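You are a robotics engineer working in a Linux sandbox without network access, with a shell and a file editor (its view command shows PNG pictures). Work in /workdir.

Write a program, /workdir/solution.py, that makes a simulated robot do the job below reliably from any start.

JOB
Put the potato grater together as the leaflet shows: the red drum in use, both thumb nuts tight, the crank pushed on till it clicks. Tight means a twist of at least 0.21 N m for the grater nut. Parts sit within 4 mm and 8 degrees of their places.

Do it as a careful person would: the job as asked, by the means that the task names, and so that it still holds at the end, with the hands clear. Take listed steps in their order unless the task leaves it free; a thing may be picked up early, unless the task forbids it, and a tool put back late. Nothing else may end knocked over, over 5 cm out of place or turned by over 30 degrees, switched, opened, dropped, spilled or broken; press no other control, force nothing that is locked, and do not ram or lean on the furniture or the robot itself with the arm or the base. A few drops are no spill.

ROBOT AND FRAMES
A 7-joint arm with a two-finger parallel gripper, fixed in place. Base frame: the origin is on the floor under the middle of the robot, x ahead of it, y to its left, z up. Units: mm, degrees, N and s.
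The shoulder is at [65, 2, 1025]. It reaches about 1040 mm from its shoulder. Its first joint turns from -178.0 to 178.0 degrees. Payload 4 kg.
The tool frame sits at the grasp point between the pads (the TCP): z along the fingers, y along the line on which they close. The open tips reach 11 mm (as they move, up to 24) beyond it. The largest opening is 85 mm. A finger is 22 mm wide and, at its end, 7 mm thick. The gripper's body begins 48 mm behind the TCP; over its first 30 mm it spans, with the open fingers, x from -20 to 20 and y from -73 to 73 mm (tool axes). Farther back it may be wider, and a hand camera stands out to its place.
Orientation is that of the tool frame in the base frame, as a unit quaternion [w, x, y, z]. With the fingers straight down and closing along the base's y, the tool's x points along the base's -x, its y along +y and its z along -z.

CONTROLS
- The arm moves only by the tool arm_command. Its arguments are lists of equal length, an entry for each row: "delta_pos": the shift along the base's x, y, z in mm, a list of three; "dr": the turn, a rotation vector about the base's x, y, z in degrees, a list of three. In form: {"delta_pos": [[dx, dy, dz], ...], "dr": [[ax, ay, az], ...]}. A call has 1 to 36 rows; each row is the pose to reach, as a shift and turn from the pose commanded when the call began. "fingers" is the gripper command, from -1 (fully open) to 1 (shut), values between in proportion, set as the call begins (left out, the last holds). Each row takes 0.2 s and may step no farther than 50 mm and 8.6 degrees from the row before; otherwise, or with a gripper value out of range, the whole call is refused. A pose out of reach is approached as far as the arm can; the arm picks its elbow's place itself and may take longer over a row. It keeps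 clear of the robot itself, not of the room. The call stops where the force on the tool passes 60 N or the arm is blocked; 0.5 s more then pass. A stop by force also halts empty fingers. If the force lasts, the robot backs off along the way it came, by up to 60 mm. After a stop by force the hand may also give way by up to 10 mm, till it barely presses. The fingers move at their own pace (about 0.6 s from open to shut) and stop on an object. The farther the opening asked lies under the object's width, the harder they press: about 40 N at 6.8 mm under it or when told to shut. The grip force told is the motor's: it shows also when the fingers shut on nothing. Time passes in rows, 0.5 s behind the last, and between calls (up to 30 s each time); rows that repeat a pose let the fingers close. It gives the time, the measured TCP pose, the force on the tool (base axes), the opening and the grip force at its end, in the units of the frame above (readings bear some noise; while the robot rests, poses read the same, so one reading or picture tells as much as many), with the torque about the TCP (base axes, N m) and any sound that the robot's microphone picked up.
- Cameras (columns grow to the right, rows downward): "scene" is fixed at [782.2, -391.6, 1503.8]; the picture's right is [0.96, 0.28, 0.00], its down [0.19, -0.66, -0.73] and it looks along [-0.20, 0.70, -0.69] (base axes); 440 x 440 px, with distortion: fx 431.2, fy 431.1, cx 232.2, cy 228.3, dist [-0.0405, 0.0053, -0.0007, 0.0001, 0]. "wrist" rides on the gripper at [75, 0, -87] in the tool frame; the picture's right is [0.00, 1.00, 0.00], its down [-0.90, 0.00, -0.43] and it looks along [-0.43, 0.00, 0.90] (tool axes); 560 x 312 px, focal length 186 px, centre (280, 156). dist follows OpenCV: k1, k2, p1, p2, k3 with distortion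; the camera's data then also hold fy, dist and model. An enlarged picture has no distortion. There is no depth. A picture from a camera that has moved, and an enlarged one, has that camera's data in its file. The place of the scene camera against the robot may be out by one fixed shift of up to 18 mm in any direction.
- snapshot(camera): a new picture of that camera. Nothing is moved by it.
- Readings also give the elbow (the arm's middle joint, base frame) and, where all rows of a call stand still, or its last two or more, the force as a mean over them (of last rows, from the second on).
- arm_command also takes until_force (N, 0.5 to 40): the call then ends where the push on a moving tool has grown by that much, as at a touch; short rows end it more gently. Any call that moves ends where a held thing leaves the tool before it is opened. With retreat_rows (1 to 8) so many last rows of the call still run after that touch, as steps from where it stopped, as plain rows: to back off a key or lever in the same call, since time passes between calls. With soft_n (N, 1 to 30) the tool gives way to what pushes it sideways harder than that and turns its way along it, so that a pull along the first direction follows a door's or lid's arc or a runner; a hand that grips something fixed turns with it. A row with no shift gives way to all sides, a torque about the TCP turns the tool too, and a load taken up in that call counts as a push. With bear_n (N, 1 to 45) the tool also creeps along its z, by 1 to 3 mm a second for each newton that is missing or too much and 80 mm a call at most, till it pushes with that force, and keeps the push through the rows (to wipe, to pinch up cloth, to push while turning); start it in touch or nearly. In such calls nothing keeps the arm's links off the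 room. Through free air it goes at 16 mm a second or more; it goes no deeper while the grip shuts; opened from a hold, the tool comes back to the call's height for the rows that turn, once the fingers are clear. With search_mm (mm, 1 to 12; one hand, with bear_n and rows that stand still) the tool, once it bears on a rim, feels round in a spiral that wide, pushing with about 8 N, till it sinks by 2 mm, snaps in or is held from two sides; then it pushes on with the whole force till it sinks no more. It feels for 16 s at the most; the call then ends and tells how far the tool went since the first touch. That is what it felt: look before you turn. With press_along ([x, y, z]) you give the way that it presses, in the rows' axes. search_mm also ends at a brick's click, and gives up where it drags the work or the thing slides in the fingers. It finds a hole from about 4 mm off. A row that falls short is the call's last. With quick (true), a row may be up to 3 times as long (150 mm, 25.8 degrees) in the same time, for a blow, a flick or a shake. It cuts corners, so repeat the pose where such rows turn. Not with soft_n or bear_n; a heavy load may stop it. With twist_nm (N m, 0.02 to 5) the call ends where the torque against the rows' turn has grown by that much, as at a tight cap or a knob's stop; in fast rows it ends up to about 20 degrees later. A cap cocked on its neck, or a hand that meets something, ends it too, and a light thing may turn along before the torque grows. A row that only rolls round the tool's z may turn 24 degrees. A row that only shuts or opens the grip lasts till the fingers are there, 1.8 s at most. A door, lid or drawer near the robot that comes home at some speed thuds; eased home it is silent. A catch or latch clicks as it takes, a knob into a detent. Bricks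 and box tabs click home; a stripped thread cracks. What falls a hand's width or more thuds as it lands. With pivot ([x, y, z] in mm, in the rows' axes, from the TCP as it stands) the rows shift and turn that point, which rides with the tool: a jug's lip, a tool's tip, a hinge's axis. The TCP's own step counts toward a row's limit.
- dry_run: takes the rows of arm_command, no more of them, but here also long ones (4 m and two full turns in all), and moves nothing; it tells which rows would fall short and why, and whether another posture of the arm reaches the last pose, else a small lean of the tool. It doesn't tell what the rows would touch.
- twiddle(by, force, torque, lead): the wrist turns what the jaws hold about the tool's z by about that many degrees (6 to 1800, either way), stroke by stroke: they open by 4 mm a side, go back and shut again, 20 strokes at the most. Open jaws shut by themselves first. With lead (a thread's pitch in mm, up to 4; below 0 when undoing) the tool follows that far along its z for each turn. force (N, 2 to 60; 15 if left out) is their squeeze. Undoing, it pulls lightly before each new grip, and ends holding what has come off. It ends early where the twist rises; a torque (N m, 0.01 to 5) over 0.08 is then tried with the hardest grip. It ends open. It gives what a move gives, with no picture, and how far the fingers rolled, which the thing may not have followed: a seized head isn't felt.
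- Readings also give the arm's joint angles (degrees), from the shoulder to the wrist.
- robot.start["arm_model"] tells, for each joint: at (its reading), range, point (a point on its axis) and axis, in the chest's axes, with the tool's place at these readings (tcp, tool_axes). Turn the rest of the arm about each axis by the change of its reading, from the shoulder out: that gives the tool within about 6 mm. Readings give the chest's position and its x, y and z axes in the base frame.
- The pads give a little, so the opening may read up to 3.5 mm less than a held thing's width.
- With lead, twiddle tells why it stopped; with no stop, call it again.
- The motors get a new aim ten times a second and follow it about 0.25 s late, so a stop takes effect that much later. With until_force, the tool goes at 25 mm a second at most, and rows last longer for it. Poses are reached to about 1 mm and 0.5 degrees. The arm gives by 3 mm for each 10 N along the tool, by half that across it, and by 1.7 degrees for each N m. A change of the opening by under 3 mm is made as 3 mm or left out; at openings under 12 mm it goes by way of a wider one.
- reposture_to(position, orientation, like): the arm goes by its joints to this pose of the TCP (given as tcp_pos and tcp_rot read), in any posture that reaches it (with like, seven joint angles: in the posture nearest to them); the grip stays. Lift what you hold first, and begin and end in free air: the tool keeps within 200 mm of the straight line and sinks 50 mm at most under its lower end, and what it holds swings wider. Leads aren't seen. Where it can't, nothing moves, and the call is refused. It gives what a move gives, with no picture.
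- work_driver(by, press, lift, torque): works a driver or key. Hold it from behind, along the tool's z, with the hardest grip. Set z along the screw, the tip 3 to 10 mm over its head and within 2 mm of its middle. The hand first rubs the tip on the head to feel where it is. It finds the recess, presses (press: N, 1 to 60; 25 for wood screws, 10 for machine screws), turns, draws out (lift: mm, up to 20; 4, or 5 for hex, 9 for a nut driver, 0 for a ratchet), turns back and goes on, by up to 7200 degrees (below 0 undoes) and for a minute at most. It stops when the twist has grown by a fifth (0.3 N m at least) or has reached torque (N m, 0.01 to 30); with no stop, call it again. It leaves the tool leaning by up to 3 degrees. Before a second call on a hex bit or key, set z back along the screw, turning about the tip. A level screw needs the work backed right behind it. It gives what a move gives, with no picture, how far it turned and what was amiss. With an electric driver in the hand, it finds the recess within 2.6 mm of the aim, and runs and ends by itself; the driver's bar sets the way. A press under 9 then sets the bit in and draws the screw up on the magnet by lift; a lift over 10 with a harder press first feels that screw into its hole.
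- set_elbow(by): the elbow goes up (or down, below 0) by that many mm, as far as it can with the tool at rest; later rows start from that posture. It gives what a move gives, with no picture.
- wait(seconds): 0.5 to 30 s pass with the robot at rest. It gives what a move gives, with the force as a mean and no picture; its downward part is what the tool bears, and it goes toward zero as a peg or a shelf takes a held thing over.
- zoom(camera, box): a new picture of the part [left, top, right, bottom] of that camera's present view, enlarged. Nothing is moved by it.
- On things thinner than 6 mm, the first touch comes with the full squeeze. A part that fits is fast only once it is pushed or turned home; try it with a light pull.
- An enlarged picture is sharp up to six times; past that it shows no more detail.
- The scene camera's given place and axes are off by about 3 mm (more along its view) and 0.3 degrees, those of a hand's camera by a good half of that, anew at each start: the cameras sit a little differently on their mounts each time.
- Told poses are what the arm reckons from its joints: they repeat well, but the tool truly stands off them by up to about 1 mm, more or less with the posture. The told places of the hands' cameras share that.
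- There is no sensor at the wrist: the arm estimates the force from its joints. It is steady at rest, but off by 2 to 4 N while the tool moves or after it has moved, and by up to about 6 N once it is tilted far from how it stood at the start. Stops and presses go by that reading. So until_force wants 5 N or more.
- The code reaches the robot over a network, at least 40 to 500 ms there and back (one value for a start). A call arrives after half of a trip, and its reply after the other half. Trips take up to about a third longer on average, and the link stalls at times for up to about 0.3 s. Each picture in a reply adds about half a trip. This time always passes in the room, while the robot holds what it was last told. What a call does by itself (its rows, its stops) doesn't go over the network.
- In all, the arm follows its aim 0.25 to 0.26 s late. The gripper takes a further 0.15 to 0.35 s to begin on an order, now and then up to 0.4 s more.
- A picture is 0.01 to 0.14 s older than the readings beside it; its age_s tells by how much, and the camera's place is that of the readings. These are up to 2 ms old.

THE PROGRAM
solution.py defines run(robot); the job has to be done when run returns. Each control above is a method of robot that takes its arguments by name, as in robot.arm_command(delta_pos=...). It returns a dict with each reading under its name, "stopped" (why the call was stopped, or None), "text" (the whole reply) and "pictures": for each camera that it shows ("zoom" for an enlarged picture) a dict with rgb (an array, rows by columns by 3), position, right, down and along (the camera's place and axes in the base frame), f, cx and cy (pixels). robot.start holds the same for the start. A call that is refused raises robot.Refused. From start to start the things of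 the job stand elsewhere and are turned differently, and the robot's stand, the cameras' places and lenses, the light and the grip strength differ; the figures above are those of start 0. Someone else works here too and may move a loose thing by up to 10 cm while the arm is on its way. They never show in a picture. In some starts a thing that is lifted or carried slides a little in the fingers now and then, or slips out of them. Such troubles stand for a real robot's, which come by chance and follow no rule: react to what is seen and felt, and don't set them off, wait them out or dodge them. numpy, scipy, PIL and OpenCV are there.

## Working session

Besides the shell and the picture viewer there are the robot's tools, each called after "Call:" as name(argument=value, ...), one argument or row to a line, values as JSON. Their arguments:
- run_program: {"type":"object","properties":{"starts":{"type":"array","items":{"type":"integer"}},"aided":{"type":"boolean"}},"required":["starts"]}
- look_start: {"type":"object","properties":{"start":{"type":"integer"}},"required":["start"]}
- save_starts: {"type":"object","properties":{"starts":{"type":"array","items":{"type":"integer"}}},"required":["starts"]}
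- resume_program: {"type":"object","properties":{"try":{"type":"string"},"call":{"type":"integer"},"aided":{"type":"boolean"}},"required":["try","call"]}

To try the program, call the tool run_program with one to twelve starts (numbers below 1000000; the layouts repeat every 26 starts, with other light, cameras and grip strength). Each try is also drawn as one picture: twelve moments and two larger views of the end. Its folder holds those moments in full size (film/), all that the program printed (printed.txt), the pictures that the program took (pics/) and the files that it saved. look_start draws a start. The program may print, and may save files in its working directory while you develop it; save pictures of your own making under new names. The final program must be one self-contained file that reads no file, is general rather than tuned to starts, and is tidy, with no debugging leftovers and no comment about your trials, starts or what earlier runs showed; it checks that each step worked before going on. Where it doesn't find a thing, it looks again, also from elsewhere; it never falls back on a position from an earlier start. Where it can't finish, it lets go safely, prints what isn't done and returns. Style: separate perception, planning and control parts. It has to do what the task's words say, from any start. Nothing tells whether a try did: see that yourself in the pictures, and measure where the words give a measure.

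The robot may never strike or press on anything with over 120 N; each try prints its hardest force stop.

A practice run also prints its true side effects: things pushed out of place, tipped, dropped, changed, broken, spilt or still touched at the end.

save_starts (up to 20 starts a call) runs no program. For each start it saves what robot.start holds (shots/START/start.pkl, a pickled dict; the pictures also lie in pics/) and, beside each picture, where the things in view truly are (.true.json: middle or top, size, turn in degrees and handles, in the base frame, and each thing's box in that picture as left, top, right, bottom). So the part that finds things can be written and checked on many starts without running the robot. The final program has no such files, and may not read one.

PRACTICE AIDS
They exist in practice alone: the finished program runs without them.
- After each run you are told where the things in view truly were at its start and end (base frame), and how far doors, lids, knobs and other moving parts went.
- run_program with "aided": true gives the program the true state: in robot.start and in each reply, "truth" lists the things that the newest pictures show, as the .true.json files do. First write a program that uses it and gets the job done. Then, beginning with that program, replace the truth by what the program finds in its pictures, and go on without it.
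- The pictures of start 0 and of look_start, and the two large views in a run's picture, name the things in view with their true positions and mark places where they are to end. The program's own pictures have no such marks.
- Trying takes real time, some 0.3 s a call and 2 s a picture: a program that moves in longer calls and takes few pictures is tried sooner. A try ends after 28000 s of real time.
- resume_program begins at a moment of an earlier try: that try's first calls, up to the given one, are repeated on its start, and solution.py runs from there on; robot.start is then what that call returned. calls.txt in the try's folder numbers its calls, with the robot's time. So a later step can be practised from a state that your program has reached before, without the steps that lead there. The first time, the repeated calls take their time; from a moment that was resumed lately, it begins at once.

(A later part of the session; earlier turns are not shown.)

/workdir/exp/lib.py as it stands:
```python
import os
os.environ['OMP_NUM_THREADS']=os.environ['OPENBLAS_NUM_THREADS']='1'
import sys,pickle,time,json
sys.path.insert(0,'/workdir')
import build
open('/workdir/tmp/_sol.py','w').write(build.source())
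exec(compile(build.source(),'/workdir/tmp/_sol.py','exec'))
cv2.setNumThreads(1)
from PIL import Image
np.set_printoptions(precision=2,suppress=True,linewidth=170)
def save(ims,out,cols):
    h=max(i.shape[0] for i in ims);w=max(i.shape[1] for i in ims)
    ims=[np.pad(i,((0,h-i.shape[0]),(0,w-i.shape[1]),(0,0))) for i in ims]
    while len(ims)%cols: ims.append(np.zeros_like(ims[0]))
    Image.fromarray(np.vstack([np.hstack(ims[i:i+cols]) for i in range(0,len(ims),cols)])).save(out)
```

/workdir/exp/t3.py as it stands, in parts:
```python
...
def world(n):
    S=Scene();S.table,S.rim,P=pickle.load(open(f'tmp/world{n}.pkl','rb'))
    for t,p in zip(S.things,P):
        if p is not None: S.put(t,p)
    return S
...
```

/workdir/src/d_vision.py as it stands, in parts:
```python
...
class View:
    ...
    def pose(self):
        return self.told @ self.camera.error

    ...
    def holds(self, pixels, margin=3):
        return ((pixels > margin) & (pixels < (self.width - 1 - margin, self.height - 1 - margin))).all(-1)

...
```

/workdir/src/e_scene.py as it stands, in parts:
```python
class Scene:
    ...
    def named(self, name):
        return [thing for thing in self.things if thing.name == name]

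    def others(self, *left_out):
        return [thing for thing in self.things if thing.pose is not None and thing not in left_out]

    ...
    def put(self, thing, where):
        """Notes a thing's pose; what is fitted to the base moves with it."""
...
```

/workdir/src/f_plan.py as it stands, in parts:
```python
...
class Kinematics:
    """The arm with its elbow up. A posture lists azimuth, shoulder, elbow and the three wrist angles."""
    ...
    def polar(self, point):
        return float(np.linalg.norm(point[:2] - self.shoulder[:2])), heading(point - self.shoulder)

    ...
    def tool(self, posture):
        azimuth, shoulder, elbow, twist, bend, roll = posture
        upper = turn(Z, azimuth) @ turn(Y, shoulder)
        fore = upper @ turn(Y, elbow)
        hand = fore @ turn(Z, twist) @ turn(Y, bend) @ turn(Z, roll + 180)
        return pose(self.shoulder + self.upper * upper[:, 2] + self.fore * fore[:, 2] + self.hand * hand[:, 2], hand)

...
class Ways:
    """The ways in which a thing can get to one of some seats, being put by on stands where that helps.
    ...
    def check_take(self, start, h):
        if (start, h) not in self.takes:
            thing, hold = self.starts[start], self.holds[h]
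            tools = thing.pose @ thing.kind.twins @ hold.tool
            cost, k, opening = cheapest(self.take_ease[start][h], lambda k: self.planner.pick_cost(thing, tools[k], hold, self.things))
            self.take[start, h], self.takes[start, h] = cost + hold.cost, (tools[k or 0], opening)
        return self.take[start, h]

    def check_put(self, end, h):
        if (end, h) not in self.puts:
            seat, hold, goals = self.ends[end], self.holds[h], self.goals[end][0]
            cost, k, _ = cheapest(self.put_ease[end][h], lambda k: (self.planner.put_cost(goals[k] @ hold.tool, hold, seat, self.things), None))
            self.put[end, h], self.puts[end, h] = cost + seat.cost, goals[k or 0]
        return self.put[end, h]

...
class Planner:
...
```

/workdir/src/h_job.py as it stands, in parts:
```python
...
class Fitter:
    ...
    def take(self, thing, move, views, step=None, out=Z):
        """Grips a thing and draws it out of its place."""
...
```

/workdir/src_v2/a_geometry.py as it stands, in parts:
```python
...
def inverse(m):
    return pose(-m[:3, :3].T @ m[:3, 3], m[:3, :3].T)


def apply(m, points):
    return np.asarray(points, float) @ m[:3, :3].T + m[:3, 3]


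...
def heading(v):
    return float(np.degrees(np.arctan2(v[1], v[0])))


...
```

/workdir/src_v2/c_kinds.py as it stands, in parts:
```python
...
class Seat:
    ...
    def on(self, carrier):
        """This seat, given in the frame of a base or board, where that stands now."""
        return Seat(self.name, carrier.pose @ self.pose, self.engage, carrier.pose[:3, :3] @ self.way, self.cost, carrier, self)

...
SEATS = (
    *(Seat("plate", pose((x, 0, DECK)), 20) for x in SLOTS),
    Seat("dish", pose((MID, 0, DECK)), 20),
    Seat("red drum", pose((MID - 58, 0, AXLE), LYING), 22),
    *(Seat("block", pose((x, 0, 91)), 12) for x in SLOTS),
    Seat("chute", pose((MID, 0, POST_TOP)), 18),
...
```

```bash
cd /workdir && cat src/e_scene.py src/c_kinds.py
```

```text
class Scene:
    """What is known of the table and of the things on it."""

    FOUND = 0.56
    ON_TOP, ANYWHERE = (-3, DECK + 3), (-3, 200)

    def __init__(self):
        self.camera = Camera()
        self.table, self.rim = None, None
        self.things = [Thing(name, kind) for name, kind in make_kinds().items()
                       for _ in range(2 if name in ("plate", "block", "nut") else 1)]
        self.base = self.things[0]
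        self.fitted = {}

    def named(self, name):
        return [thing for thing in self.things if thing.name == name]

    def others(self, *left_out):
        return [thing for thing in self.things if thing.pose is not None and thing not in left_out]

    def loose_parts(self, *left_out):
        return [thing for thing in self.others(*left_out, *self.fitted.values()) if thing.kind.grips]

    def inside_rim(self, points):
        """How far the points lie within the table's rim."""
        return -(points[:, :2] @ self.rim[:, :2].T + self.rim[:, 2]).max(1)

    def find_table(self, views):
        """Finds the table's rim; its height, if not yet known, is that at which the views agree best on its colour."""
        middle = np.mean([view.eye[:2] for view in views], axis=0)
        axis = np.arange(-900, 900, 8.0)
        cells = np.stack(np.meshgrid(middle[0] + axis, middle[1] + axis, indexing="ij"), -1).reshape(-1, 2)
        maps = [np.where(np.isinf(view.depths([], 0)), cv2.blur(view.likeness(TABLE), (5, 5)), np.nan) for view in views]

        def from_above(height):
            layers = []
            for view, likeness in zip(views, maps):
                pixels, depth = view.project(np.c_[cells, np.full(len(cells), height)])
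                columns, rows = pixels.clip(0, (view.width - 1, view.height - 1)).astype(int).T
                layers.append(np.where(depth < 800, likeness[rows, columns], np.nan))
            seen = ~np.isnan(layers)
            layers, count = np.nan_to_num(layers), seen.sum(0)
            mean = layers.sum(0) / np.maximum(count, 1)
            return mean, np.sum(seen * (layers - mean) ** 2) / np.sum(layers[:, count > 1])

        if self.base.pose is None:
            self.table = min(views[0].eye[2] - np.arange(280, 600, 10.0), key=lambda height: from_above(height)[1])
        top = ndimage.binary_opening((from_above(self.table)[0] > 0.6).reshape(len(axis), -1), iterations=2)
        labels, _ = ndimage.label(ndimage.binary_dilation(top, iterations=8))
        sizes = np.bincount(labels[top])
        self.rim = ConvexHull(cells[(top & (sizes[labels] > 0.15 * sizes.max())).ravel()]).equations

    def put(self, thing, where):
        """Notes a thing's pose; what is fitted to the base moves with it."""
        if thing is self.base and thing.pose is not None:
            for part in self.fitted.values():
                part.pose = where @ inverse(thing.pose) @ part.pose
        if not thing.kind.spin:
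            level = np.cross(Z, where[:3, 2]) if abs(where[2, 2]) < 0.999 else self.base.pose[:3, 0]
            across = unit(np.cross(where[:3, 2], level))
            where = pose(where[:3, 3], np.c_[np.cross(across, where[:3, 2]), across, where[:3, 2]])
        thing.pose = where

    def accept(self, thing, fit):
        good = fit is not None and fit.quality > self.FOUND
        if good:
            self.put(thing, fit.pose)
        return good

    def search(self, thing, views, heights):
        return Search(thing.kind, views, self.others(thing), self.table, heights)

    def find(self, thing, views, heights=ON_TOP, beyond_rim=20):
        """Seeks a thing all over the views."""
        search = self.search(thing, views, (-3, 3) if len(thing.kind.rests) == 1 else heights)
        beyond_rim += 100 * (thing.kind.colour in (RED, BLUE, YELLOW))
        return self.accept(thing, search.best(*search.seeds(40000, lambda at: self.inside_rim(at) > -beyond_rim)))

    def find_near(self, thing, views, guess, spread=6.0):
        """Seeks a thing about a guess, in any orientation."""
        lowest = apply(guess, thing.shape.corners)[:, 2].min() - self.table
        search = self.search(thing, views, (-3, lowest + 30 if thing.kind.grips else 3))
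        return self.accept(thing, search.best(*search.seeds_about(guess, spread, 4000)))

    def fit_in_seat(self, thing, views, seat, starts, give):
        """The best fit that comes of some poses, and with a give, both in the frame of a seat."""
        starts = seat.pose @ np.array(starts)
        scores = self.search(thing, views, self.ANYWHERE).scores(starts[:, :3, :3], starts[:, :3] @ np.r_[thing.shape.middle, 1], 3)
        fits = [refine(thing.shape, starts[k], views, self.others(thing), 2, give, seat.pose) for k in np.argsort(-scores)[:8]]
        return max(fits, key=lambda fit: fit.evidence)

    def find_on_shaft(self, crank, views, seat):
        """Seeks the crank on its shaft, turned any way."""
        starts = [pose(along * Z, turn(Z, angle)) for angle in range(0, 360, 2) for along in range(-8, 9, 2)]
        return self.accept(crank, self.fit_in_seat(crank, views, seat, starts, (1, 1, 4, 1.5, 1.5, 10)))

    def find_on_plate(self, block, views, seat):
        """Seeks a block on its plate, which may lean either way in its slot."""
        foot = (DECK - seat.pattern.pose[2, 3]) * Z
        starts = [turned(np.eye(4), turn(Y, lean), foot) for lean in np.linspace(-6, 6, 9)]
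        fit = self.fit_in_seat(block, views, seat, starts, (2, 1, 0.5, 1, 2, 2))
        if fit.edges > 0.55:
            self.put(block, fit.pose)
        return fit.edges > 0.55

    def fit(self, thing, views, span=3.0, give=None):
        give = give or (FLAT if thing.tilt < 0.3 or not thing.kind.grips else FREE)
        return refine(thing.shape, thing.pose, views, self.others(thing), span, give)

    def square_up(self, thing, views):
        """Takes a thing that stands or lies nearly square as quite square, unless the views speak against that."""
        if thing.tilt < 7:
            square = turned(thing.pose, turn_between(thing.pose[:3, :3] @ thing.rest, Z), thing.middle)
            fit = refine(thing.shape, square, views, self.others(thing), 2, FLAT)
            if fit.edges > self.fit(thing, views, 2, FREE).edges - 0.035:
                self.put(thing, fit.pose)

    def fit_held(self, thing, known, view):
        """Fits a thing between the pads, which leave it little freedom but to slide down and to swing.
        known lists the poses, in the tool frame, in which it has been held. Gives the fit, and whether it is a new one."""
        spots = apply(known[-1], np.vstack([thing.shape.wire, thing.shape.skin_at]))
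        gaps = view.hand.gaps(spots)[:, :2].min(1)
        across = view.tool[:3, 1]
        side = unit(np.cross(across, -Z))
        pinch = pose(apply(view.tool, spots[gaps < gaps.min() + 1.5].mean(0) * (1, 0, 1)), np.c_[side, across, np.cross(side, across)])

        def fit(start):
            return refine(thing.shape, start, [view], self.others(), 2, HELD, pinch)

        def merit(other):
            return other.evidence / (1 + min(turn_size(other.pose, still.pose) / 12, 0.7))

        still = max((fit(view.tool @ within) for within in known), key=lambda other: other.evidence)
        search = Search(thing.kind, [view], self.others(), self.table, self.ANYWHERE)
        slid = max(map(fit, search.slides(still.pose, pinch)), key=merit)
        if merit(slid) > 1.7 * still.evidence and slid.quality > max(still.quality + 0.11, 0.55):
            return slid, True
        return still, False

    def refit_base(self, views):
        """Follows the base if it has been pushed a little."""
        return self.accept(self.base, self.fit(self.base, views)) or self.find_near(self.base, views, self.base.pose, 12)

    def find_base(self, views):
        search = self.search(self.base, views, (-20, 15))
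        found = self.accept(self.base, search.best(*search.seeds(40000, lambda at: self.inside_rim(at) > 0)))
        if found:
            self.table = self.base.pose[2, 3]
        return found

    def calibrate(self, views):
        """Learns how the camera sits, and the table's height, from views of the base from several sides."""
        base = self.base
        for span in (2.5, 2):
            slips = [self.search(base, [view], self.ON_TOP).slip(base.pose) for view in views]
            base.pose = refine(base.shape, base.pose, views, self.others(base), span, (10, 10, 10, 0.02, 0.02, 5),
                               camera=self.camera, slips=slips).pose
        self.table = base.pose[2, 3]

    def find_missing(self, views, heights=ON_TOP):
        for thing in self.things:
            if thing.pose is None:
                self.find(thing, views, heights)

    def review(self, views, *left_out):
        """Checks the loose things that the views show well, and gives those that are not where they were."""
        gone = []
        for thing in self.others(self.base, *left_out, *self.fitted.values()):
            spots = apply(thing.pose, thing.shape.skin_at[:60])
            if thing.name == "leaflet" or max(view.shows(spots, self.others(thing)).mean() for view in views) < 0.5:
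                continue
            fit = self.fit(thing, views, give=(3, 3, 2, 0.1, 0.1, 3) if len(thing.kind.rests) == 1 else (3, 3, 3, 5, 5, 5))
            if not self.accept(thing, fit) and fit.quality < 0.5 and fit.shown > 3:
                gone.append(thing)
        return gone

    def find_again(self, things, views):
        """Seeks things that have gone. Those that are not found are left where they were, to be kept clear of."""
        places = [thing.pose for thing in things]
        for thing in things:
            thing.pose = None
        found = [thing for thing in things if self.find(thing, views) or self.find(thing, views, self.ANYWHERE)]
        for thing, place in zip(things, places):
            if thing not in found:
                thing.pose = place
        return found

    def clearance(self, body, where, things, enough):
        """How near a body comes to the table and to the things, up to enough."""
        vertices = apply(where, body.vertices)
        least, back = min(enough, vertices[:, 2].min() - self.table), inverse(where)
        for thing in things:
            shape, relative = thing.shape, back @ thing.pose
            if least < -3 or body.gap(apply(relative, shape.middle)[None])[0] > shape.radius + least:
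                continue
            for one, points in ((body, apply(relative, shape.wire)), (shape, apply(inverse(relative), body.vertices))):
                margin = max(least, 0)
                points = points[((points > one.low - margin) & (points < one.high + margin)).all(1)]
                if len(points):
                    least = min(least, one.gap(points).min())
        return float(least)
@dataclass
class Grip:
    """A way to pinch a part, in its own frame. The fingers point toward, or swing by up to so many degrees
    about the line across which they close; their tips go past the point by one of the depths, the first best.
    The point may lie up to aside mm off the middle of the pads."""
    at: tuple
    across: np.ndarray
    width: float
    toward: np.ndarray
    swing: float
    depths: tuple
    cost: float = 0.0
    aside: float = 8.0


@dataclass(eq=False)
class Hold:
    """The tool's pose in a part's frame, and the part's width between the pads."""
    tool: np.ndarray
    width: float
    cost: float

    def outline(self):
        """A fixed number of the hand's outermost points."""
        return apply(self.tool, np.resize(hand_solids(round(self.width)).corners, (48, 3)))


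@dataclass
class Kind:
    """spin: so many turns about z leave it the same (0: round). rests: its axes that may point up.
    topples: whether it falls over when stood on a level top with its z upright."""
    shape: Shape
    colour: int
    spin: int
    rests: tuple
    grips: tuple = ()
    topples: bool = False

    def twins(self):
        """The turns that leave it the same, a round thing's in steps."""
        return np.array([pose(rot=turn(Z, a)) for a in np.arange(0, 360, 360 / (self.spin or 24))])

    def holds(self):
        """All ways to hold it in which only the pads touch it."""
        holds = []
        for grip in self.grips:
            swings = [swing for swing in range(-165, 181, 15) if abs(swing) <= grip.swing]
            asides = [aside for aside in (0, -4, 4, -8, 8) if abs(aside) <= grip.aside]
            for swing, side, aside, (rank, depth) in itertools.product(swings, (1, -1), asides, enumerate(grip.depths)):
                z, y = turn(grip.across, swing) @ grip.toward, side * unit(grip.across)
                tool = pose(grip.at, np.c_[np.cross(y, z), y, z]) @ pose((aside, 0, depth - tip_reach(grip.width)))
                gaps = hand_solids(round(grip.width)).gaps(apply(inverse(tool), self.shape.wire))
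                if gaps[:, 2:].min() > 2 and gaps[:, :2].min() > -1.5:
                    holds.append(Hold(tool, grip.width, grip.cost + rank + aside ** 2 / 16))
        return holds

    def apart(self, a, b):
        """How far two of its poses lie apart, in mm and degrees."""
        degrees = min(turn_size(a @ twin, b) for twin in self.twins) if self.spin else angle_between(a[:3, 2], b[:3, 2])
        return float(np.linalg.norm(apply(a, self.shape.middle) - apply(b, self.shape.middle))), degrees


@dataclass(eq=False)
class Thing:
    name: str
    kind: Kind
    pose: np.ndarray = None

    @property
    def shape(self):
        return self.kind.shape

    @property
    def middle(self):
        return apply(self.pose, self.shape.middle)

    @property
    def rest(self):
        """The direction, in its own frame, that would point up if it stood or lay square."""
        up = self.pose[2, :3]
        sides = [X, Y] if self.kind.spin else [unit(up * (1, 1, 0))]
        return max((sign * way for way in (*sides, Z) for sign in (1, -1)), key=lambda way: way @ up)

    @property
    def tilt(self):
        return angle_between(self.rest, self.pose[2, :3])


def make_kinds():
    drum = (Grip((0, 0, 58), Y, 54, X, 75, (10,), 0, 0), Grip((0, 0, 40), Y, 54, X, 75, (10,), 0.5, 0),
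            Grip((0, 0, 76), Y, 54, X, 75, (10,), 0.5, 0), Grip((0, 0, 86), Y, 54.4, -Z, 30, (11,), 0, 0),
            Grip((0, 0, 30), Y, 54.4, Z, 30, (11,), 1, 0), Grip((0, 0, 110), Y, 10, -Z, 30, (10,), 3, 0))
    chute = (Grip((0, 0, 36), X, 60, -Z, 90, (9, -6), 0, 0), Grip((0, 0, 36), Y, 48, -Z, 90, (9, -6), 0, 0),
             Grip((0, 18, 24), X, 60, Z, 180, (0,), 4, 0), Grip((22, 0, 24), Y, 48, Z, 180, (0,), 4, 0),
             Grip((0, 60, 2), X, 28, -Y, 180, (8, 2), 5, 0))
    dish = (Grip((29.8, 44.8, 22), X + Y, 14.7, -Z, 15, (9,), 0, 0), Grip((29.8, -44.8, 22), X - Y, 14.7, -Z, 15, (9,), 0, 0),
            Grip((0, 30, 17), X, 69, -Z, 180, (4,), 2, 4), Grip((0, 0, 17), X, 69, -Z, 180, (6, -4), 1, 4),
            Grip((33.4, 25, 22), X, 2.6, -Z, 60, (8,), 4, 0), Grip((33.4, -25, 22), X, 2.6, -Z, 60, (8,), 4, 0),
            Grip((0, 48.4, 22), Y, 2.6, -Z, 45, (8,), 4, 0), Grip((28, 0, 14.85), Z, 29.7, -X, 60, (5,), 4, 0))
    plate = (Grip((0, 0, 54), Y, 56, -Z, 60, (18, 8), 0, 0), Grip((0, 0, 45), Y, 56, -Z, 180, (2, -2, -6), 3),
             Grip((0, 0, 60), X, 8, -Z, 45, (22, 10), 2, 0), Grip((0, 0, 50), X, 8, -Z, 180, (4, -3, -10), 3, 4))
    brush = (Grip((0, 0, 105), Y, 22, -Z, 90, (9, 3, 0)), Grip((0, 0, 70), Y, 12, X, 75, (4, 1), 2))
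    crank = (Grip((26, 0, 17.35), Z, 5.3, Y, 180, (7, 2), 0, 4), Grip((52, 0, 39), X, 22, Y, 180, (7, 2), 4, 4),
             Grip((52, 0, 39), Y, 22, X, 180, (7, 2), 4, 4), Grip((26, 0, 17.35), Y, 13, -Z, 180, (4, 0), 4, 4),
             Grip((0, 0, 10), Y, 22, -Z, 180, (6, 2), 5, 4))
    pusher = tuple(Grip((0, 0, 69), turn(Z, a) @ X, 29.7, -Z, 90, (9, 2), 0, 0) for a in range(0, 180, 30)) + (
        Grip((0, 0, 25), X, 52.2, Z, 180, (8, -2), 2, 0), Grip((0, 0, 25), Y, 40, Z, 180, (8, -2), 2, 0))
    nut = (Grip((0, 0, 11.5), Y, 27.7, X, 90, (6, 3, 0)),)
    block = (Grip((0, 0, 16), Y, 24, -Z, 180, (6, 2, -1)), Grip((0, 0, 16), X, 18, -Z, 180, (6, 2, -1)),
             Grip((0, 0, 12.5), Z, 25, X, 180, (5, 1), 0.5))
    return {
        "base": Kind(base_shape(), GREEN, 1, (Z,)),
        "socket board": Kind(socket_board_shape(), WOOD, 1, (Z,)),
        "parts board": Kind(parts_board_shape(), WOOD, 1, (Z,)),
        "leaflet": Kind(leaflet_shape(), WHITE, 1, (Z,)),
        "red drum": Kind(drum_shape(RED), RED, 0, (X, Z, -Z), drum, True),
        "blue drum": Kind(drum_shape(BLUE), BLUE, 0, (Z, X, -Z), drum, True),
        "yellow drum": Kind(drum_shape(YELLOW), YELLOW, 0, (Z, X, -Z), drum, True),
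        "chute": Kind(chute_shape(), WHITE, 2, (Z, -Z, -unit((43.8, 0, 26))), chute),
        "dish": Kind(dish_shape(), WHITE, 2, (Z, -Z, Y, X), dish),
        "plate": Kind(plate_shape(), BLACK, 2, (Z, X, Y), plate, True),
        "brush": Kind(brush_shape(), WHITE, 0, (Z, X), brush, True),
        "crank": Kind(crank_shape(), BLACK, 1, (Y, -Y, Z, -Z), crank, True),
        "pusher": Kind(pusher_shape(), WOOD, 2, (Z, X, Y, -Z), pusher),
        "nut": Kind(nut_shape(), BLACK, 0, (Z, -Z, X), nut),
        "block": Kind(block_shape(), BRASS, 2, (Z, X, Y, -Z), block),
    }


@dataclass(eq=False)
class Seat:
    """A place for a part: its pose, the way in which it goes in, and how far before the end it may first touch."""
    name: str
    pose: np.ndarray
    engage: float = 0.0
    way: np.ndarray = field(default_factory=lambda: -Z)
    cost: float = 0.0
    carrier: Thing = None
    pattern: "Seat" = None

    def on(self, carrier):
        """This seat, given in the frame of a base or board, where that stands now."""
        return Seat(self.name, carrier.pose @ self.pose, self.engage, carrier.pose[:3, :3] @ self.way, self.cost, carrier, self)

    def misfit(self, thing):
        """How far a thing is from sitting here: mm short along the way in, mm aside, and degrees."""
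        goal = self.pose
        if self.name == "crank":
            goal = goal @ pose(rot=turn(Z, heading(goal[:3, :3].T @ thing.pose[:3, 0])))
        off = apply(goal, thing.shape.middle) - thing.middle
        short = float(off @ self.way)
        return short, float(np.linalg.norm(off - short * self.way)), thing.kind.apart(thing.pose, goal)[1]


LYING = np.c_[-Z, Y, X]

# Where parts can be put by, in the frames of the boards.
STANDS = (
    *(("socket board", "plate", Seat("slot", pose((x, -110, BOARD_TOP + 1)), 14)) for x in SPARE_SLOTS),
    *(("socket board", "drum", Seat("socket", pose((*at, 12)), 22)) for at in SPARE_SOCKETS),
    ("socket board", "brush", Seat("socket", pose((*SPARE_BRUSH_SOCKET, BOARD_TOP + 1)), 24)),
    *(("parts board", "drum", Seat("cradle", pose(CRADLE, turn(Z, yaw) @ LYING) @ pose(-58 * Z))) for yaw in (0, 180)),
)

# The leaflet's steps, in the frame of the base.
SEATS = (
    *(Seat("plate", pose((x, 0, DECK)), 20) for x in SLOTS),
    Seat("dish", pose((MID, 0, DECK)), 20),
    Seat("red drum", pose((MID - 58, 0, AXLE), LYING), 22),
    *(Seat("block", pose((x, 0, 91)), 12) for x in SLOTS),
    Seat("chute", pose((MID, 0, POST_TOP)), 18),
    *(Seat("nut", pose((MID, y, POST_TOP + 4.2)), 14) for y in POSTS),
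    Seat("crank", pose((MID + 64, 0, AXLE), LYING), 14, -X),
    Seat("pusher", pose((MID, 0, POST_TOP + 2)), 46),
    Seat("brush", pose((*BRUSH_SOCKET, DECK)), 23),
    Seat("blue drum", pose((*BLUE_SOCKET, SOCKET_TOP - 22)), 22),
    Seat("yellow drum", pose((*YELLOW_SOCKET, SOCKET_TOP - 22)), 22),
)
LOOSE_SEATS = SEATS[-4:]
```

```bash
cd /workdir && cat dev/hooks.py && cat exp/L.py && cat exp/t3.py && cat exp/t4.py && cat resume.py build.py
```

```text
import pickle, time, traceback
from PIL import Image
np.set_printoptions(legacy='1.25', precision=1, suppress=True, linewidth=200)
DEV = dict(calls=0, t=0, job=None, truth=[], n=0, state=None, t0=time.time())
LOG = open('log.txt', 'w')
def log(*a):
    print(f"[{DEV['calls']} {DEV['t']:.0f}s]", *a, file=LOG, flush=True)
class Proxy:
    def __init__(s, r): s.r = r; s.Refused = r.Refused; s.start = r.start
    def __getattr__(s, name):
        def f(**k):
            DEV['calls'] += 1
            r = getattr(s.r, name)(**k)
            DEV['t'] = r.get('time_s', DEV['t'])
            if 'truth' in r: DEV['truth'] = r['truth']
            if name != 'zoom':
                o = {a: (np.round(b, 2).tolist() if a != 'like' else '') for a, b in k.items() if a not in ('delta_pos', 'dr', 'position', 'orientation')}
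                extra = [l for l in r['text'].split('\n') if l.split(':')[0] not in ('time_s', 'tcp_pos', 'tcp_rot', 'contact_force', 'torque', 'width', 'finger_force', 'joint angles', 'elbow', 'chest position', 'chest axes', "joints allow a turn about the tool's z of", 'mean force') and l.strip()]
                log('  .', name[:7], len(k.get('dr', ())), o or '', r['tcp_pos'], 'F', r['contact_force'], 'M', r['torque'], 'w', r['width'], 'q', np.round(r['joint angles']).astype(int), '|'.join(extra)[:330])
            return r
        return f
def _wrap(cls, name, before=None, after=None):
    old = getattr(cls, name)
    def new(self, *a, **k):
        try: before and before(self, *a, **k)
        except Exception: log('HOOK', traceback.format_exc()[-300:])
        r = old(self, *a, **k)
        try: after and after(self, r, *a, **k)
        except Exception: log('HOOK', traceback.format_exc()[-300:])
        return r
    setattr(cls, name, new)
def _draw(v, shape, where):
    im = v.rgb.copy()
    P = apply(where, shape.seen_edges(apply(inverse(where), v.eye), 300)[0]); P = P[v.shows(P, [])]
    for x, y in v.project(P)[0].round().astype(int): im[y, x] = (0, 255, 255)
    return im
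def _save(tag, views, shape, where):
    DEV['n'] += 1
    ims = [_draw(v, shape, where) if where is not None else v.rgb for v in views]
    Image.fromarray(np.hstack(ims)).save(f"o{DEV['calls']:03d}_{tag.replace(' ', '')}.jpg", quality=90)
def _name(shape):
    return next(t.name for t in DEV['job'].scene.things if t.shape is shape)
def _rel(m):
    b = DEV['job'].scene.base.pose; r = inverse(b) @ m
    return f"{r[:3, 3]} z{r[:3, 2].round(2).tolist()} x{r[:3, 0].round(2).tolist()}"
def _fs(f): return 'None' if f is None else f"q{f.quality:.2f} e{f.edges:.2f} c{f.colour:.2f} s{f.shown:.1f}"
_refine = refine
def refine(shape, start, views, screens, span=3.0, give=FREE, *a, **k):
    f = _refine(shape, start, views, screens, span, give, *a, **k)
    import sys
    who = sys._getframe(1).f_code.co_name
    if who == 'fit': who = sys._getframe(2).f_code.co_name
    if who == 'doubtful_steps': log('FINAL', _name(shape), _fs(f))
    elif who not in ('best', '<listcomp>', '<genexpr>', 'polish', 'find_on_shaft', 'fit_in_seat', 'review', 'fit_held', 'square_up', 'calibrate') and give is not HELD:
        log(who, _name(shape), _fs(f), 'moved', apply(f.pose, shape.middle) - apply(start, shape.middle), rotvec(f.pose[:3, :3] @ start[:3, :3].T), _rel(f.pose))
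        _save(who + '_' + _name(shape), views[-2:] if who != 'take' else views[-1:], shape, f.pose)
    elif who == 'review' and f.quality < .62: log(who, _name(shape), _fs(f))
    return f
TRUE = {'plate':'side plate','block':'bearing block','yellow drum':'fine drum','blue drum':'medium drum','red drum':'coarse drum','dish':'catch dish','chute':'feed chute','pusher':'potato pusher','brush':'drum brush','nut':'grater nut','crank':'grater crank', 'base': 'grater base'}
HELDS = []
def _err(name, shape, where, axes=np.eye(3)):
    c = apply(where, shape.middle); L = [t for t in DEV['truth'] if t['name'] == TRUE.get(name)]
    if not L: return ''
    t = min(L, key=lambda t: np.linalg.norm(c - t['centre']))
    return f"err{axes.T @ (c - t['centre'])} t{angle_between(where[:3, 2], Z) - t['tilt']:.0f}"
def _held(self, r, thing, gripped, view):
    gripped = view.tool @ gripped[0]
    f, slid = r; T = view.tool[:3, :3]
    log('held', thing.name, 'SLID' * slid, _fs(f), 'moved', T.T @ (apply(f.pose, thing.shape.middle) - apply(gripped, thing.shape.middle)), T.T @ rotvec(f.pose[:3, :3] @ gripped[:3, :3].T), _err(thing.name, thing.shape, f.pose, T))
    _save('held_' + thing.name, [view], thing.shape, f.pose)
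    HELDS.append((DEV['calls'], self.things.index(thing), gripped, [t.pose for t in self.things]))
_wrap(Scene, 'fit_held', after=_held)
_wrap(Scene, 'square_up', after=lambda s, r, t, v: log('square', t.name, round(t.tilt, 1), _err(t.name, t.shape, t.pose)))
def _best(self, f, *a):
    if len(self.views) <= 2 or f is None or f.quality < .6: log('search', _name(self.shape), len(self.views), _fs(f), (apply(f.pose, self.shape.middle), round(angle_between(f.pose[:3, 2], Z)), _rel(f.pose) if DEV['job'].scene.base.pose is not None else '') if f else '')
    if len(self.views) <= 2: _save('search_' + _name(self.shape), self.views, self.shape, f and f.pose)
_wrap(Search, 'best', after=_best)
def _move(self, m, thing, *a, **k):
    if isinstance(m, tuple): m = m[0]
    log('PLAN', thing.name, m and (m.seat.name, round(m.cost, 1), 'open', m.opening, 'w', m.hold.width, 'tcp', m.hold.tool[:3, 3], 'lean', m.pick is not None and round(angle_between(m.pick[:3, 2], -Z)), round(angle_between((m.goal @ m.hold.tool)[:3, 2], -Z))))
_wrap(Planner, 'next_move', after=_move)
_wrap(Watcher, 'doubtful_steps', after=lambda s, r: (log('DOUBT', [x.name for x in r]), DEV['truth'] and truth(DEV['job'])))
_wrap(Scene, 'fit_in_seat', after=lambda s, f, t, v, seat, *a: (log('INSEAT', t.name, _fs(f), apply(inverse(seat.pose) @ f.pose, t.shape.middle) - t.shape.middle, _err(t.name, t.shape, f.pose, s.base.pose[:3, :3])), _save('inseat_' + t.name, v, t.shape, f.pose)))
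_wrap(Fitter, 'nudge', before=lambda *a: log('NUDGE'))
_wrap(Planner, 'aside', after=_move)
_wrap(Planner, 'in_the_way', after=lambda s, r, *a: r and log('INTHEWAY', [t.name for t in r]))
_wrap(Scene, 'calibrate', after=lambda s, *a: log('CAL', s.camera.error[:3, 3], rotvec(s.camera.error[:3, :3]).round(2).tolist(), s.table, s.base.middle))
_wrap(Fitter, 'slide_in', after=lambda s, r, home, seat, *a, **k: log('INSERT', seat.name, 'short', round(s.short_of(home, seat), 1)))
_wrap(Seat, 'misfit', after=lambda s, r, t: log('MISFIT', t.name, np.round(r, 1)) if r[1] < 30 else None)
def _snap(self, *a, **k):
    S = self.scene
    st = dict(table=S.table, rim=S.rim, poses=[t.pose for t in S.things], fitted={SEATS.index(a): S.things.index(b) for a, b in S.fitted.items()}, balance=S.camera.balance, error=S.camera.error, facing=self.watcher.facing, fast=[S.things.index(t) for t in self.fitter.fast], mount=self.arm.mount, start={k: DEV['start'][k] for k in ('arm_model', 'chest position')}, cam=(self.arm.focal, self.arm.centre, self.arm.frame))
    pickle.dump(st, open(f"state{DEV['calls']:03d}.pkl", 'wb'))
    log('STEP', a[0].name if a else '')
_wrap(Job, 'complete', before=_snap, after=lambda s, *a: DEV['truth'] and truth(s))
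_view_init = View.__init__
VIEWS = []
def _vi(self, picture, tool, opening, camera):
    _view_init(self, picture, tool, opening, camera)
    VIEWS.append((DEV['calls'], dict({k: v for k, v in picture.items() if k != 'rgb'}, png=cv2.imencode('.png', picture['rgb'])[1] if DEV.get('keep', 1) else None), tool, opening, DEV['truth']))
View.__init__ = _vi
_sb = Setback.__init__
def _sbi(self, *a): _sb(self, *a); log('SETBACK', *a)
Setback.__init__ = _sbi
def make_job(robot):
    st = DEV['state']
    if st is None:
        job = Job(Proxy(robot), robot.start); DEV['job'] = job; DEV['start'] = robot.start
        return job
    start = dict(robot.start, **st['start'])
    start['pictures'] = {'wrist': dict(position=np.zeros(3), right=X, down=Y, along=Z, f=st['cam'][0], cx=st['cam'][1][0], cy=st['cam'][1][1], rgb=np.zeros((312, 560, 3), np.uint8))}
    start['pictures']['scene'] = start['pictures']['wrist']
    job = Job(Proxy(robot), start); DEV['job'] = job; S = job.scene; DEV['start'] = start
    S.table, S.rim, S.camera.balance, S.camera.error, job.watcher.facing, job.arm.mount = (st[k] for k in ('table', 'rim', 'balance', 'error', 'facing', 'mount'))
    for t, p in zip(S.things, st['poses']): t.pose = p
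    S.fitted = {SEATS[a]: S.things[b] for a, b in st['fitted'].items()}
    job.watcher.survey = lambda: None
    job.fitter.fast = {S.things[k] for k in st.get('fast', [])}
    return job
def main(job): job.run()
def run(robot):
    try:
        main(make_job(robot))
    except Exception:
        log(traceback.format_exc()); print('CRASH')
    finally:
        try: _snap(DEV['job'])
        except Exception: pass
        pickle.dump(VIEWS, open('views.pkl', 'wb')); pickle.dump(HELDS, open('helds.pkl', 'wb'))
        log('real', round(time.time() - DEV['t0']), 'cpu', round(time.process_time()))
def truth(job, final=False):
    T = job.arm.robot.r.snapshot(camera='scene').get('truth', []); DEV['calls'] += 1
    T = T + [t for t in DEV['truth'] if not any(t['name'] == u['name'] and np.linalg.norm(np.subtract(t['centre'], u['centre'])) < 20 for u in T)]
    names = {'plate':'side plate','block':'bearing block','yellow drum':'fine drum','blue drum':'medium drum','red drum':'coarse drum','dish':'catch dish','chute':'feed chute','pusher':'potato pusher','brush':'drum brush','nut':'grater nut','crank':'grater crank'}
    B = [t for t in T if t['name'] == 'grater base']
    if B: DEV['base'] = B[0]
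    if 'base' not in DEV: return
    b = job.scene.base.pose; out = []; worst = 0
    off = apply(b, job.scene.base.shape.middle) - DEV['base']['centre'] + (0, 0, -.5)
    for step, thing in job.scene.fitted.items():
        c = apply(b @ step.pose, thing.shape.middle) - off
        L = [t for t in T if t['name'] == names[step.name]]
        if not L: out.append(step.name + '?'); continue
        t = min(L, key=lambda t: np.linalg.norm(c - t['centre'])); d = b[:3, :3].T @ (t['centre'] - c); tilt = min(t['tilt'], abs(t['tilt'] - 90))
        worst = max(worst, np.linalg.norm(d))
        if np.linalg.norm(d) > 2 or tilt > 2: out.append(f"{step.name}{d}t{tilt}")
    log('TRUTH', len(job.scene.fitted), f'worst {worst:.1f}', 'baseoff', off, ' '.join(out))
exec(open('/workdir/exp/lib.py').read());exec(open('/workdir/exp/dbg.py').read())
import glob
def load_views(run,cam):
    out=[]
    for rec in pickle.load(open(f'runs/{run}/views.pkl','rb')):
        c,p,tool,op=rec[:4]
        v=View(dict(p,rgb=cv2.imdecode(p['png'],1)),tool,op,cam);v.call=c;v.age=p.get('age_s');v.rec=rec;out.append(v)
    return out
def scene_of(run):
    st=pickle.load(open(sorted(glob.glob(f'runs/{run}/state*.pkl'))[0],'rb'));S=Scene();S.camera.balance,S.camera.error,S.table,S.rim=st['balance'],st['error'],st['table'],st['rim'];return S
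def herr(th,P,v):
    c=apply(P,th.shape.middle);L=[t for t in v.rec[4] if t['name']==TRUE[th.name]]
    if not L: return None
    t=min(L,key=lambda t:np.linalg.norm(c-t['centre']));return np.r_[v.tool[:3,:3].T@(c-t['centre']),angle_between(P[:3,2],Z)-t['tilt']]
def state_scene(run,c0):
    S=scene_of(run);st=pickle.load(open(f'runs/{run}/state{c0:03d}.pkl','rb'))
    for t,p in zip(S.things,st['poses']): t.pose=p
    S.fitted={SEATS[a]:S.things[b] for a,b in st['fitted'].items()}
    return S,Planner(S,Kinematics(st['start']))
def fs(f): return 'None' if f is None else f"q{f.quality:.2f} e{f.edges:.2f} c{f.colour:.2f} s{f.shown:.1f}"
exec(open('/workdir/exp/lib.py').read());exec(open('/workdir/exp/dbg.py').read())
def world(n):
    S=Scene();S.table,S.rim,P=pickle.load(open(f'tmp/world{n}.pkl','rb'))
    for t,p in zip(S.things,P):
        if p is not None: S.put(t,p)
    return S
def solve(S,P,th,seat):
    out=''
    for k in range(6):
        t=time.time();m=P.next_move(th,seat);moved=False
        for o in P.in_the_way(th,seat,m):
            a=P.aside(o,clear_of=[th.middle]);out+=f' <{o.name} in way: {a and a.seat.name}>'
            if a: S.put(o,a.goal);moved=True;break
        if moved: continue
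        if m is None: return out+f' **{th.name} NONE**[{time.time()-t:.0f}s]',False
        put=m.goal@m.hold.tool
        out+=f' {th.name[:3]}{"" if m.seat is seat else ">"+m.seat.name}({m.cost:.0f},{angle_between(m.pick[:3,2],-Z):.0f},{angle_between(put[:3,2],-Z):.0f})'+(f'[{time.time()-t:.0f}s]' if time.time()-t>3 else '')
        S.put(th,m.goal)
        if m.seat is seat: return out,True
    return out+' **LOOP**',False
if __name__=='__main__':
  for n in map(int,sys.argv[1:]):
    S=world(n);K=Kinematics(pickle.load(open(f'shots/{n}/start.pkl','rb')));P=Planner(S,K);t0=time.time();out=f'{n}:'
    if len(sys.argv)==2: print([apply(inverse(S.named('socket board')[0].pose),t.pose[:3,3]) for t in S.named('plate')+S.named('brush')])
    for s0 in SEATS:
        seat=s0.on(S.base);th=Job.choose(type('J',(),dict(scene=S,planner=P)),s0)
        if th.pose is None: out+=' MISSING';continue
        out+=solve(S,P,th,seat)[0]
        S.put(th,seat.pose);S.fitted[s0]=th
    print(out,f'{time.time()-t0:.0f}s')
# Monte Carlo: random rest poses near the boards; count planning failures
exec(open('/workdir/exp/t3.py').read().split("if __name__")[0])
rng=np.random.default_rng(int(sys.argv[1]));N=int(sys.argv[2]);names=sys.argv[3:]
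res={}
for it in range(N):
    n=rng.integers(0,13);S=world(n);K=Kinematics(pickle.load(open(f'shots/{n}/start.pkl','rb')));P=Planner(S,K)
    if it==0: KINDS={t.name:t.kind for t in S.things}
    for t in S.things: t.kind=KINDS[t.name]
    k=rng.choice([i for i,s in enumerate(SEATS) if not names or s.name.split()[-1] in names])
    for s0 in SEATS[:k]:
        th=[t for t in S.named(s0.name) if t not in S.fitted.values()][0];S.put(th,s0.on(S.base).pose);S.fitted[s0]=th
    th=[t for t in S.named(SEATS[k].name) if t not in S.fitted.values()][0]
    if th.pose is None: continue
    home=th.middle.copy()
    for _ in range(500):
        ups=[u for u in th.kind.rests if not(th.kind.topples and u[2])]
        up=ups[rng.integers(len(ups))];rot=turn(Z,rng.uniform(0,360))@turn_between(up,Z)
        at=home+np.r_[rng.normal(size=2)*70,0];at[2]=S.table
        for b in S.others():
            if b.name.endswith('board') and (b.shape.high[:2]-np.abs(apply(inverse(b.pose),at)[:2])).min()>0: at[2]+=10
        M=pose(at-(*(rot@th.shape.middle)[:2],(th.shape.corners@up).min()),rot)
        if S.inside_rim(at[None])[0]>20 and K.polar(at)[0]<880 and S.clearance(th.shape,shifted(M,2*Z),S.others(th),2)>1.5: break
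    else: continue
    S.put(th,M);t=time.time();o,ok=solve(S,P,th,SEATS[k].on(S.base))
    res.setdefault(th.name,[]).append(ok)
    if not ok or time.time()-t>15 or o.count('(')>3:
        print(n,k,th.name,'up',up,'r',round(K.polar(at)[0]),'h',round(at[2]-S.table),o,flush=True)
        if not ok: pickle.dump((n,k,M),open(f'tmp/fail_{sys.argv[1]}_{it}.pkl','wb'));print('   ->',it)
print({k:(sum(v),len(v)) for k,v in res.items()})
# resume.py TRY CALL [dev files]: builds solution.py with the job's state at that call
import sys,pickle,base64,build
raw=open(f'runs/{sys.argv[1]}/state{int(sys.argv[2]):03d}.pkl','rb').read()
open('solution.py','w').write(build.source(['dev/hooks.py']+sys.argv[3:])+f"\nimport base64\nDEV['state']=pickle.loads(base64.b64decode({base64.b64encode(raw)!r}));DEV['calls']={int(sys.argv[2])}\n")
import sys,glob
def source(dev=()):
    parts=[open(f).read().strip('\n') for f in sorted(glob.glob('/workdir/src/*.py'))]
    parts+=[open(f).read().strip('\n') for f in dev]
    return '\n\n\n'.join(parts)+'\n'
if __name__=='__main__':
    open('/workdir/solution.py','w').write(source(sys.argv[1:]))
```

```bash
cd /workdir && export OMP_NUM_THREADS=1 && python3 build.py && python3 -c "import solution" && time python3 exp/t3.py 0 6 2>&1 | tail -40
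```

```text
0: pla(0,0,0) pla(0,0,0) dis(1,1,0) red(1,14,15) blo>spot(23,2,0) blo(15,60,30) blo>spot(15,18,15) blo(4,0,0) chu(2,15,15) nut(0,3,0) nut>spot(16,43,45) nut(1,0,0) <blue drum in way: socket> cra(9,16,15) pus(1,1,15) bru(0,0,0) blu(0,0,0) yel(0,1,0) 16s
6: pla(0,0,0) <yellow drum in way: spot> pla(0,0,0) dis(1,0,0) red(1,14,15) blo(4,9,0) blo(6,26,15) chu(1,15,15) nut(0,4,0) nut>spot(12,28,30) nut(0,0,0) cra(6,2,15) pus(0,1,0) <blue drum in way: cradle> bru(0,6,0) blu(11,30,60) yel(9,60,30) 9s
real	0m25.772s
user	0m25.525s
sys	0m0.070s
```

```bash
cd /workdir && export OMP_NUM_THREADS=1 && (python3 exp/t3.py 1 2 3 4 5 7 > tmp/t3a.txt 2>&1 & python3 exp/t3.py 8 9 10 11 12 > tmp/t3b.txt 2>&1; wait) ; cat tmp/t3a.txt tmp/t3b.txt; time python3 exp/t4.py 1 50 crank 2>&1 | tail -20
```

```text
1: pla(0,0,0) pla(0,0,0) dis(2,0,0) red(2,20,15) blo(4,14,0) blo(4,17,0) chu(1,15,15) nut>spot(11,16,30) nut(1,0,0) nut>spot(14,2,45) nut(0,0,0) **crank NONE**[3s] pus(0,1,0) bru(0,1,0) blu(0,0,0) yel(0,0,0) 10s
2: pla(1,15,15) pla(2,15,15) dis(2,0,0) red(1,15,15) blo(4,2,0) blo>spot(21,44,45)[3s] blo(4,0,0) chu(0,0,0) nut(0,2,0) nut>spot(10,14,15) nut(1,0,0) cra(10,0,15) pus(0,1,0) bru(0,7,0) blu(1,0,0) yel(14,32,60) 11s
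3: pla(0,0,0) pla(0,0,0) dis(1,1,0) red(1,15,15) blo(4,1,0) blo(4,4,0) chu(0,0,0) nut>spot(13,13,45) nut(0,0,0) nut>spot(9,14,15) nut(0,0,0) cra(5,1,15) pus(0,0,0) bru(0,0,0) blu(0,0,0) yel>cradle(19,15,0) yel(12,45,45) 7s
4: pla(1,15,15) pla(1,15,15) dis(2,0,0) red(1,16,15) blo(4,3,0) blo(9,14,15) chu(1,0,0) nut(1,1,0) nut>spot(12,28,30) nut(0,0,0) <blue drum in way: socket> cra(6,0,15) pus(0,1,0) bru(0,0,0) blu(0,0,0) yel(10,60,30) 10s
5: pla(0,0,0) pla(3,0,0) dis(1,0,0) red(1,14,15) blo(4,1,0) blo(4,4,0) chu(0,0,0) nut(0,4,0) nut>spot(15,24,45) nut(0,0,0) cra(6,2,15) pus(0,1,0) bru(0,4,0) blu(0,1,0) yel(0,1,0) 8s
7: pla(0,0,0) pla(0,0,0) dis(1,1,0) red(1,14,15) blo(4,1,0) blo(5,18,0) chu(1,15,15) nut>spot(9,13,15) nut(0,0,0) nut>spot(18,44,45) nut(0,0,0) cra(9,16,15) pus(0,0,0) bru(0,6,0) blu(0,1,0) yel(9,45,45) 7s
8: pla(0,0,0) pla(0,1,0) dis(1,1,0) red(1,15,15) blo(6,2,0) blo>spot(30,2,0)[3s] blo>spot(22,30,60) blo(4,0,0) chu(1,15,15) nut>spot(10,20,15) nut(0,0,0) nut>spot(12,25,30) nut(0,0,0) cra(6,15,15) pus(0,1,0) bru(0,2,0) blu(0,0,0) yel(13,41,60) 14s
9: pla(1,15,15) pla(1,15,15) dis(1,0,0) red(1,16,15) blo(7,40,15) blo>spot(16,14,45) blo(4,0,0) chu(0,0,0) nut(0,3,0) nut>spot(10,12,15) nut(0,0,0) cra(5,1,30) pus(0,1,0) bru(0,0,0) blu(0,0,0) yel>spot(20,0,0) yel(8,61,30) 9s
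10: pla(0,0,0) pla(1,15,15) dis(2,15,0) red(1,16,15) blo(4,2,0) blo(4,7,0) chu(0,0,0) nut(2,2,0) nut>spot(12,15,30) nut(0,0,0) cra(4,3,15) pus(0,1,0) bru(0,1,0) blu(0,0,0) yel(0,0,0) 6s
11: pla(0,0,0) pla(1,1,0) dis(2,4,0) red(1,17,15) blo(4,9,0) blo(6,13,15) chu(0,0,0) nut(3,5,0) nut>spot(22,26,60) nut(1,0,0) cra(6,5,15) <blue drum in way: cradle> pus(0,1,0) bru(0,1,0) blu(17,33,60) yel(0,1,0) 8s
12: pla(0,0,0) pla(0,0,0) dis>spot(33,31,60) dis>spot(16,45,45) dis(1,0,0) red(2,14,15) blo>spot(21,43,45) blo(4,0,0) blo>spot(35,8,0)[4s] blo>spot(21,30,60) blo(4,0,0) chu(1,15,15) nut>spot(12,24,30) nut(1,0,0) nut>spot(12,27,30) nut(1,0,0) cra(5,5,15) pus(0,1,0) bru(0,1,0) blu(11,33,60) yel(7,61,30) 20s
1 9 crank up [0. 1. 0.] r 543 h 10  **crank NONE**[2s]
   -> 22
1 9 crank up [0. 1. 0.] r 641 h 10  **crank NONE**[2s]
   -> 29
{'crank': (48, 50)}
real	0m39.424s
user	0m39.037s
sys	0m0.189s
```

```bash
cd /workdir && export OMP_NUM_THREADS=1 && cat > /tmp/d1.py <<'EOF'
exec(open('/workdir/exp/t3.py').read().split("if __name__")[0])
n=1
S=world(n);K=Kinematics(pickle.load(open(f'shots/{n}/start.pkl','rb')));P=Planner(S,K)
k=9
for s0 in SEATS[:k]:
    th=[t for t in S.named(s0.name) if t not in S.fitted.values()][0];S.put(th,s0.on(S.base).pose);S.fitted[s0]=th
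th=S.named('crank')[0];seat=SEATS[9].on(S.base)
print('base',S.base.pose[:3,3],heading(S.base.pose[:3,0]),K.polar(seat.pose[:3,3]),'way',seat.way)
print('crank',th.pose.round(2))
W=Ways(P,th,[seat])
ok=np.isfinite(W.put[0]);print(ok.sum(),len(ok))
for h in np.nonzero(ok)[0]:
    H=W.holds[h];print(h,H.tool[:3,3].round(),H.tool[:3,2].round(2),H.tool[:3,0].round(1),'put',round(W.put[0,h],1),round(W.check_put(0,h),1),'take',W.take[0,h].round(1), np.isfinite(W.take[0,h]) and round(W.check_take(0,h),1))
for t in S.others(): print(t.name,apply(inverse(S.base.pose),t.middle).round())
EOF
python3 /tmp/d1.py 2>&1 | cut -c1-150 | (head -12; echo ...; tail -50)
```

```text
base [ 384.5  -168.18  740.35] 108.42434021692038 (299.53960956097535, -13.326128197307563) way [ 0.32 -0.95 -0.  ]
crank [[   0.85   -0.53    0.04  404.51]
 [  -0.02   -0.11   -0.99 -399.  ]
 [   0.53    0.84   -0.1   758.77]
 [   0.      0.      0.      1.  ]]
79 920
0 [21. 17. 17.] [ 0.26 -0.97  0.  ] [1.  0.3 0. ] put 6.6 inf take 5.2 5.2
1 [20. 22. 17.] [ 0.26 -0.97  0.  ] [1.  0.3 0. ] put 6.5 inf take 6.2 6.2
2 [18. 16. 17.] [ 0.26 -0.97  0.  ] [1.  0.3 0. ] put 6.5 inf take 6.3 inf
3 [16. 21. 17.] [ 0.26 -0.97  0.  ] [1.  0.3 0. ] put 6.4 inf take 7.3 inf
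4 [25. 18. 17.] [ 0.26 -0.97  0.  ] [1.  0.3 0. ] put 6.7 inf take 6.2 inf
5 [24. 23. 17.] [ 0.26 -0.97  0.  ] [1.  0.3 0. ] put 6.6 inf take 7.1 inf
...
] put 4.6 inf take inf False
49 [ 22. -22.  17.] [0. 1. 0.] [-1.  0.  0.] put 4.6 inf take inf False
50 [ 26. -17.  17.] [0. 1. 0.] [1. 0. 0.] put 3.0 5.2 take inf False
51 [ 26. -22.  17.] [0. 1. 0.] [1. 0. 0.] put 3.0 4.7 take inf False
52 [ 22. -17.  17.] [0. 1. 0.] [1. 0. 0.] put 3.0 5.2 take inf False
53 [ 22. -22.  17.] [0. 1. 0.] [1. 0. 0.] put 3.0 4.7 take inf False
54 [ 30. -17.  17.] [0. 1. 0.] [1. 0. 0.] put 3.0 3.7 take inf False
55 [ 30. -22.  17.] [0. 1. 0.] [1. 0. 0.] put 3.0 3.5 take inf False
62 [ 31. -17.  17.] [-0.26  0.97  0.  ] [1.  0.3 0. ] put 3.5 4.9 take inf False
63 [ 32. -22.  17.] [-0.26  0.97  0.  ] [1.  0.3 0. ] put 3.5 4.5 take inf False
64 [ 27. -18.  17.] [-0.26  0.97  0.  ] [1.  0.3 0. ] put 3.5 5.0 take inf False
65 [ 28. -23.  17.] [-0.26  0.97  0.  ] [1.  0.3 0. ] put 3.5 5.1 take inf False
66 [ 34. -16.  17.] [-0.26  0.97  0.  ] [1.  0.3 0. ] put 3.5 3.6 take inf False
67 [ 36. -21.  17.] [-0.26  0.97  0.  ] [1.  0.3 0. ] put 3.5 3.5 take inf False
72 [ 35. -15.  17.] [-0.5   0.87  0.  ] [0.9 0.5 0. ] put 5.1 5.1 take inf False
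73 [ 37. -19.  17.] [-0.5   0.87  0.  ] [0.9 0.5 0. ] put 5.1 5.1 take inf False
74 [ 31. -17.  17.] [-0.5   0.87  0.  ] [0.9 0.5 0. ] put 5.1 5.8 take inf False
75 [ 34. -21.  17.] [-0.5   0.87  0.  ] [0.9 0.5 0. ] put 5.1 5.4 take inf False
77 [ 39. -19.  17.] [-0.71  0.71  0.  ] [0.7 0.7 0. ] put 7.6 7.7 take inf False
100 [26. 17. 17.] [-0. -1.  0.] [ 1. -0.  0.] put 6.6 inf take 1.5 1.5
101 [26. 22. 17.] [-0. -1.  0.] [ 1. -0.  0.] put 6.5 inf take 2.5 2.5
102 [22. 17. 17.] [-0. -1.  0.] [ 1. -0.  0.] put 6.5 inf take 2.6 inf
103 [22. 22. 17.] [-0. -1.  0.] [ 1. -0.  0.] put 6.4 inf take 3.5 inf
104 [30. 17. 17.] [-0. -1.  0.] [ 1. -0.  0.] put 6.7 inf take 2.5 inf
105 [30. 22. 17.] [-0. -1.  0.] [ 1. -0.  0.] put 6.6 inf take 3.5 inf
106 [26. 17. 17.] [-0. -1.  0.] [-1.  0.  0.] put 1.7 inf take 1.5 1.5
107 [26. 22. 17.] [-0. -1.  0.] [-1.  0.  0.] put 1.6 inf take 2.5 2.5
108 [30. 17. 17.] [-0. -1.  0.] [-1.  0.  0.] put 1.8 inf take 2.5 inf
109 [30. 22. 17.] [-0. -1.  0.] [-1.  0.  0.] put 1.7 inf take 3.5 inf
110 [22. 17. 17.] [-0. -1.  0.] [-1.  0.  0.] put 1.5 inf take 2.5 inf
111 [22. 22. 17.] [-0. -1.  0.] [-1.  0.  0.] put 1.4 inf take 3.5 inf
base [ 0.  0. 67.]
socket board [ 272. -165.   17.]
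parts board [-299.   25.    5.]
leaflet [-174. -355.  132.]
red drum [50.  0. 85.]
blue drum [ 156. -233.   78.]
yellow drum [ 231. -291.   77.]
chute [ 40.   0. 141.]
dish [40.  0. 29.]
plate [-6.  0. 58.]
plate [87.  0. 58.]
brush [ 230. -178.   70.]
crank [-260.   41.   29.]
pusher [ 312. -187.   46.]
nut [ 40. -66. 130.]
nut [ 40.  66. 130.]
block [ -6.   0. 103.]
block [ 87.   0. 103.]
```

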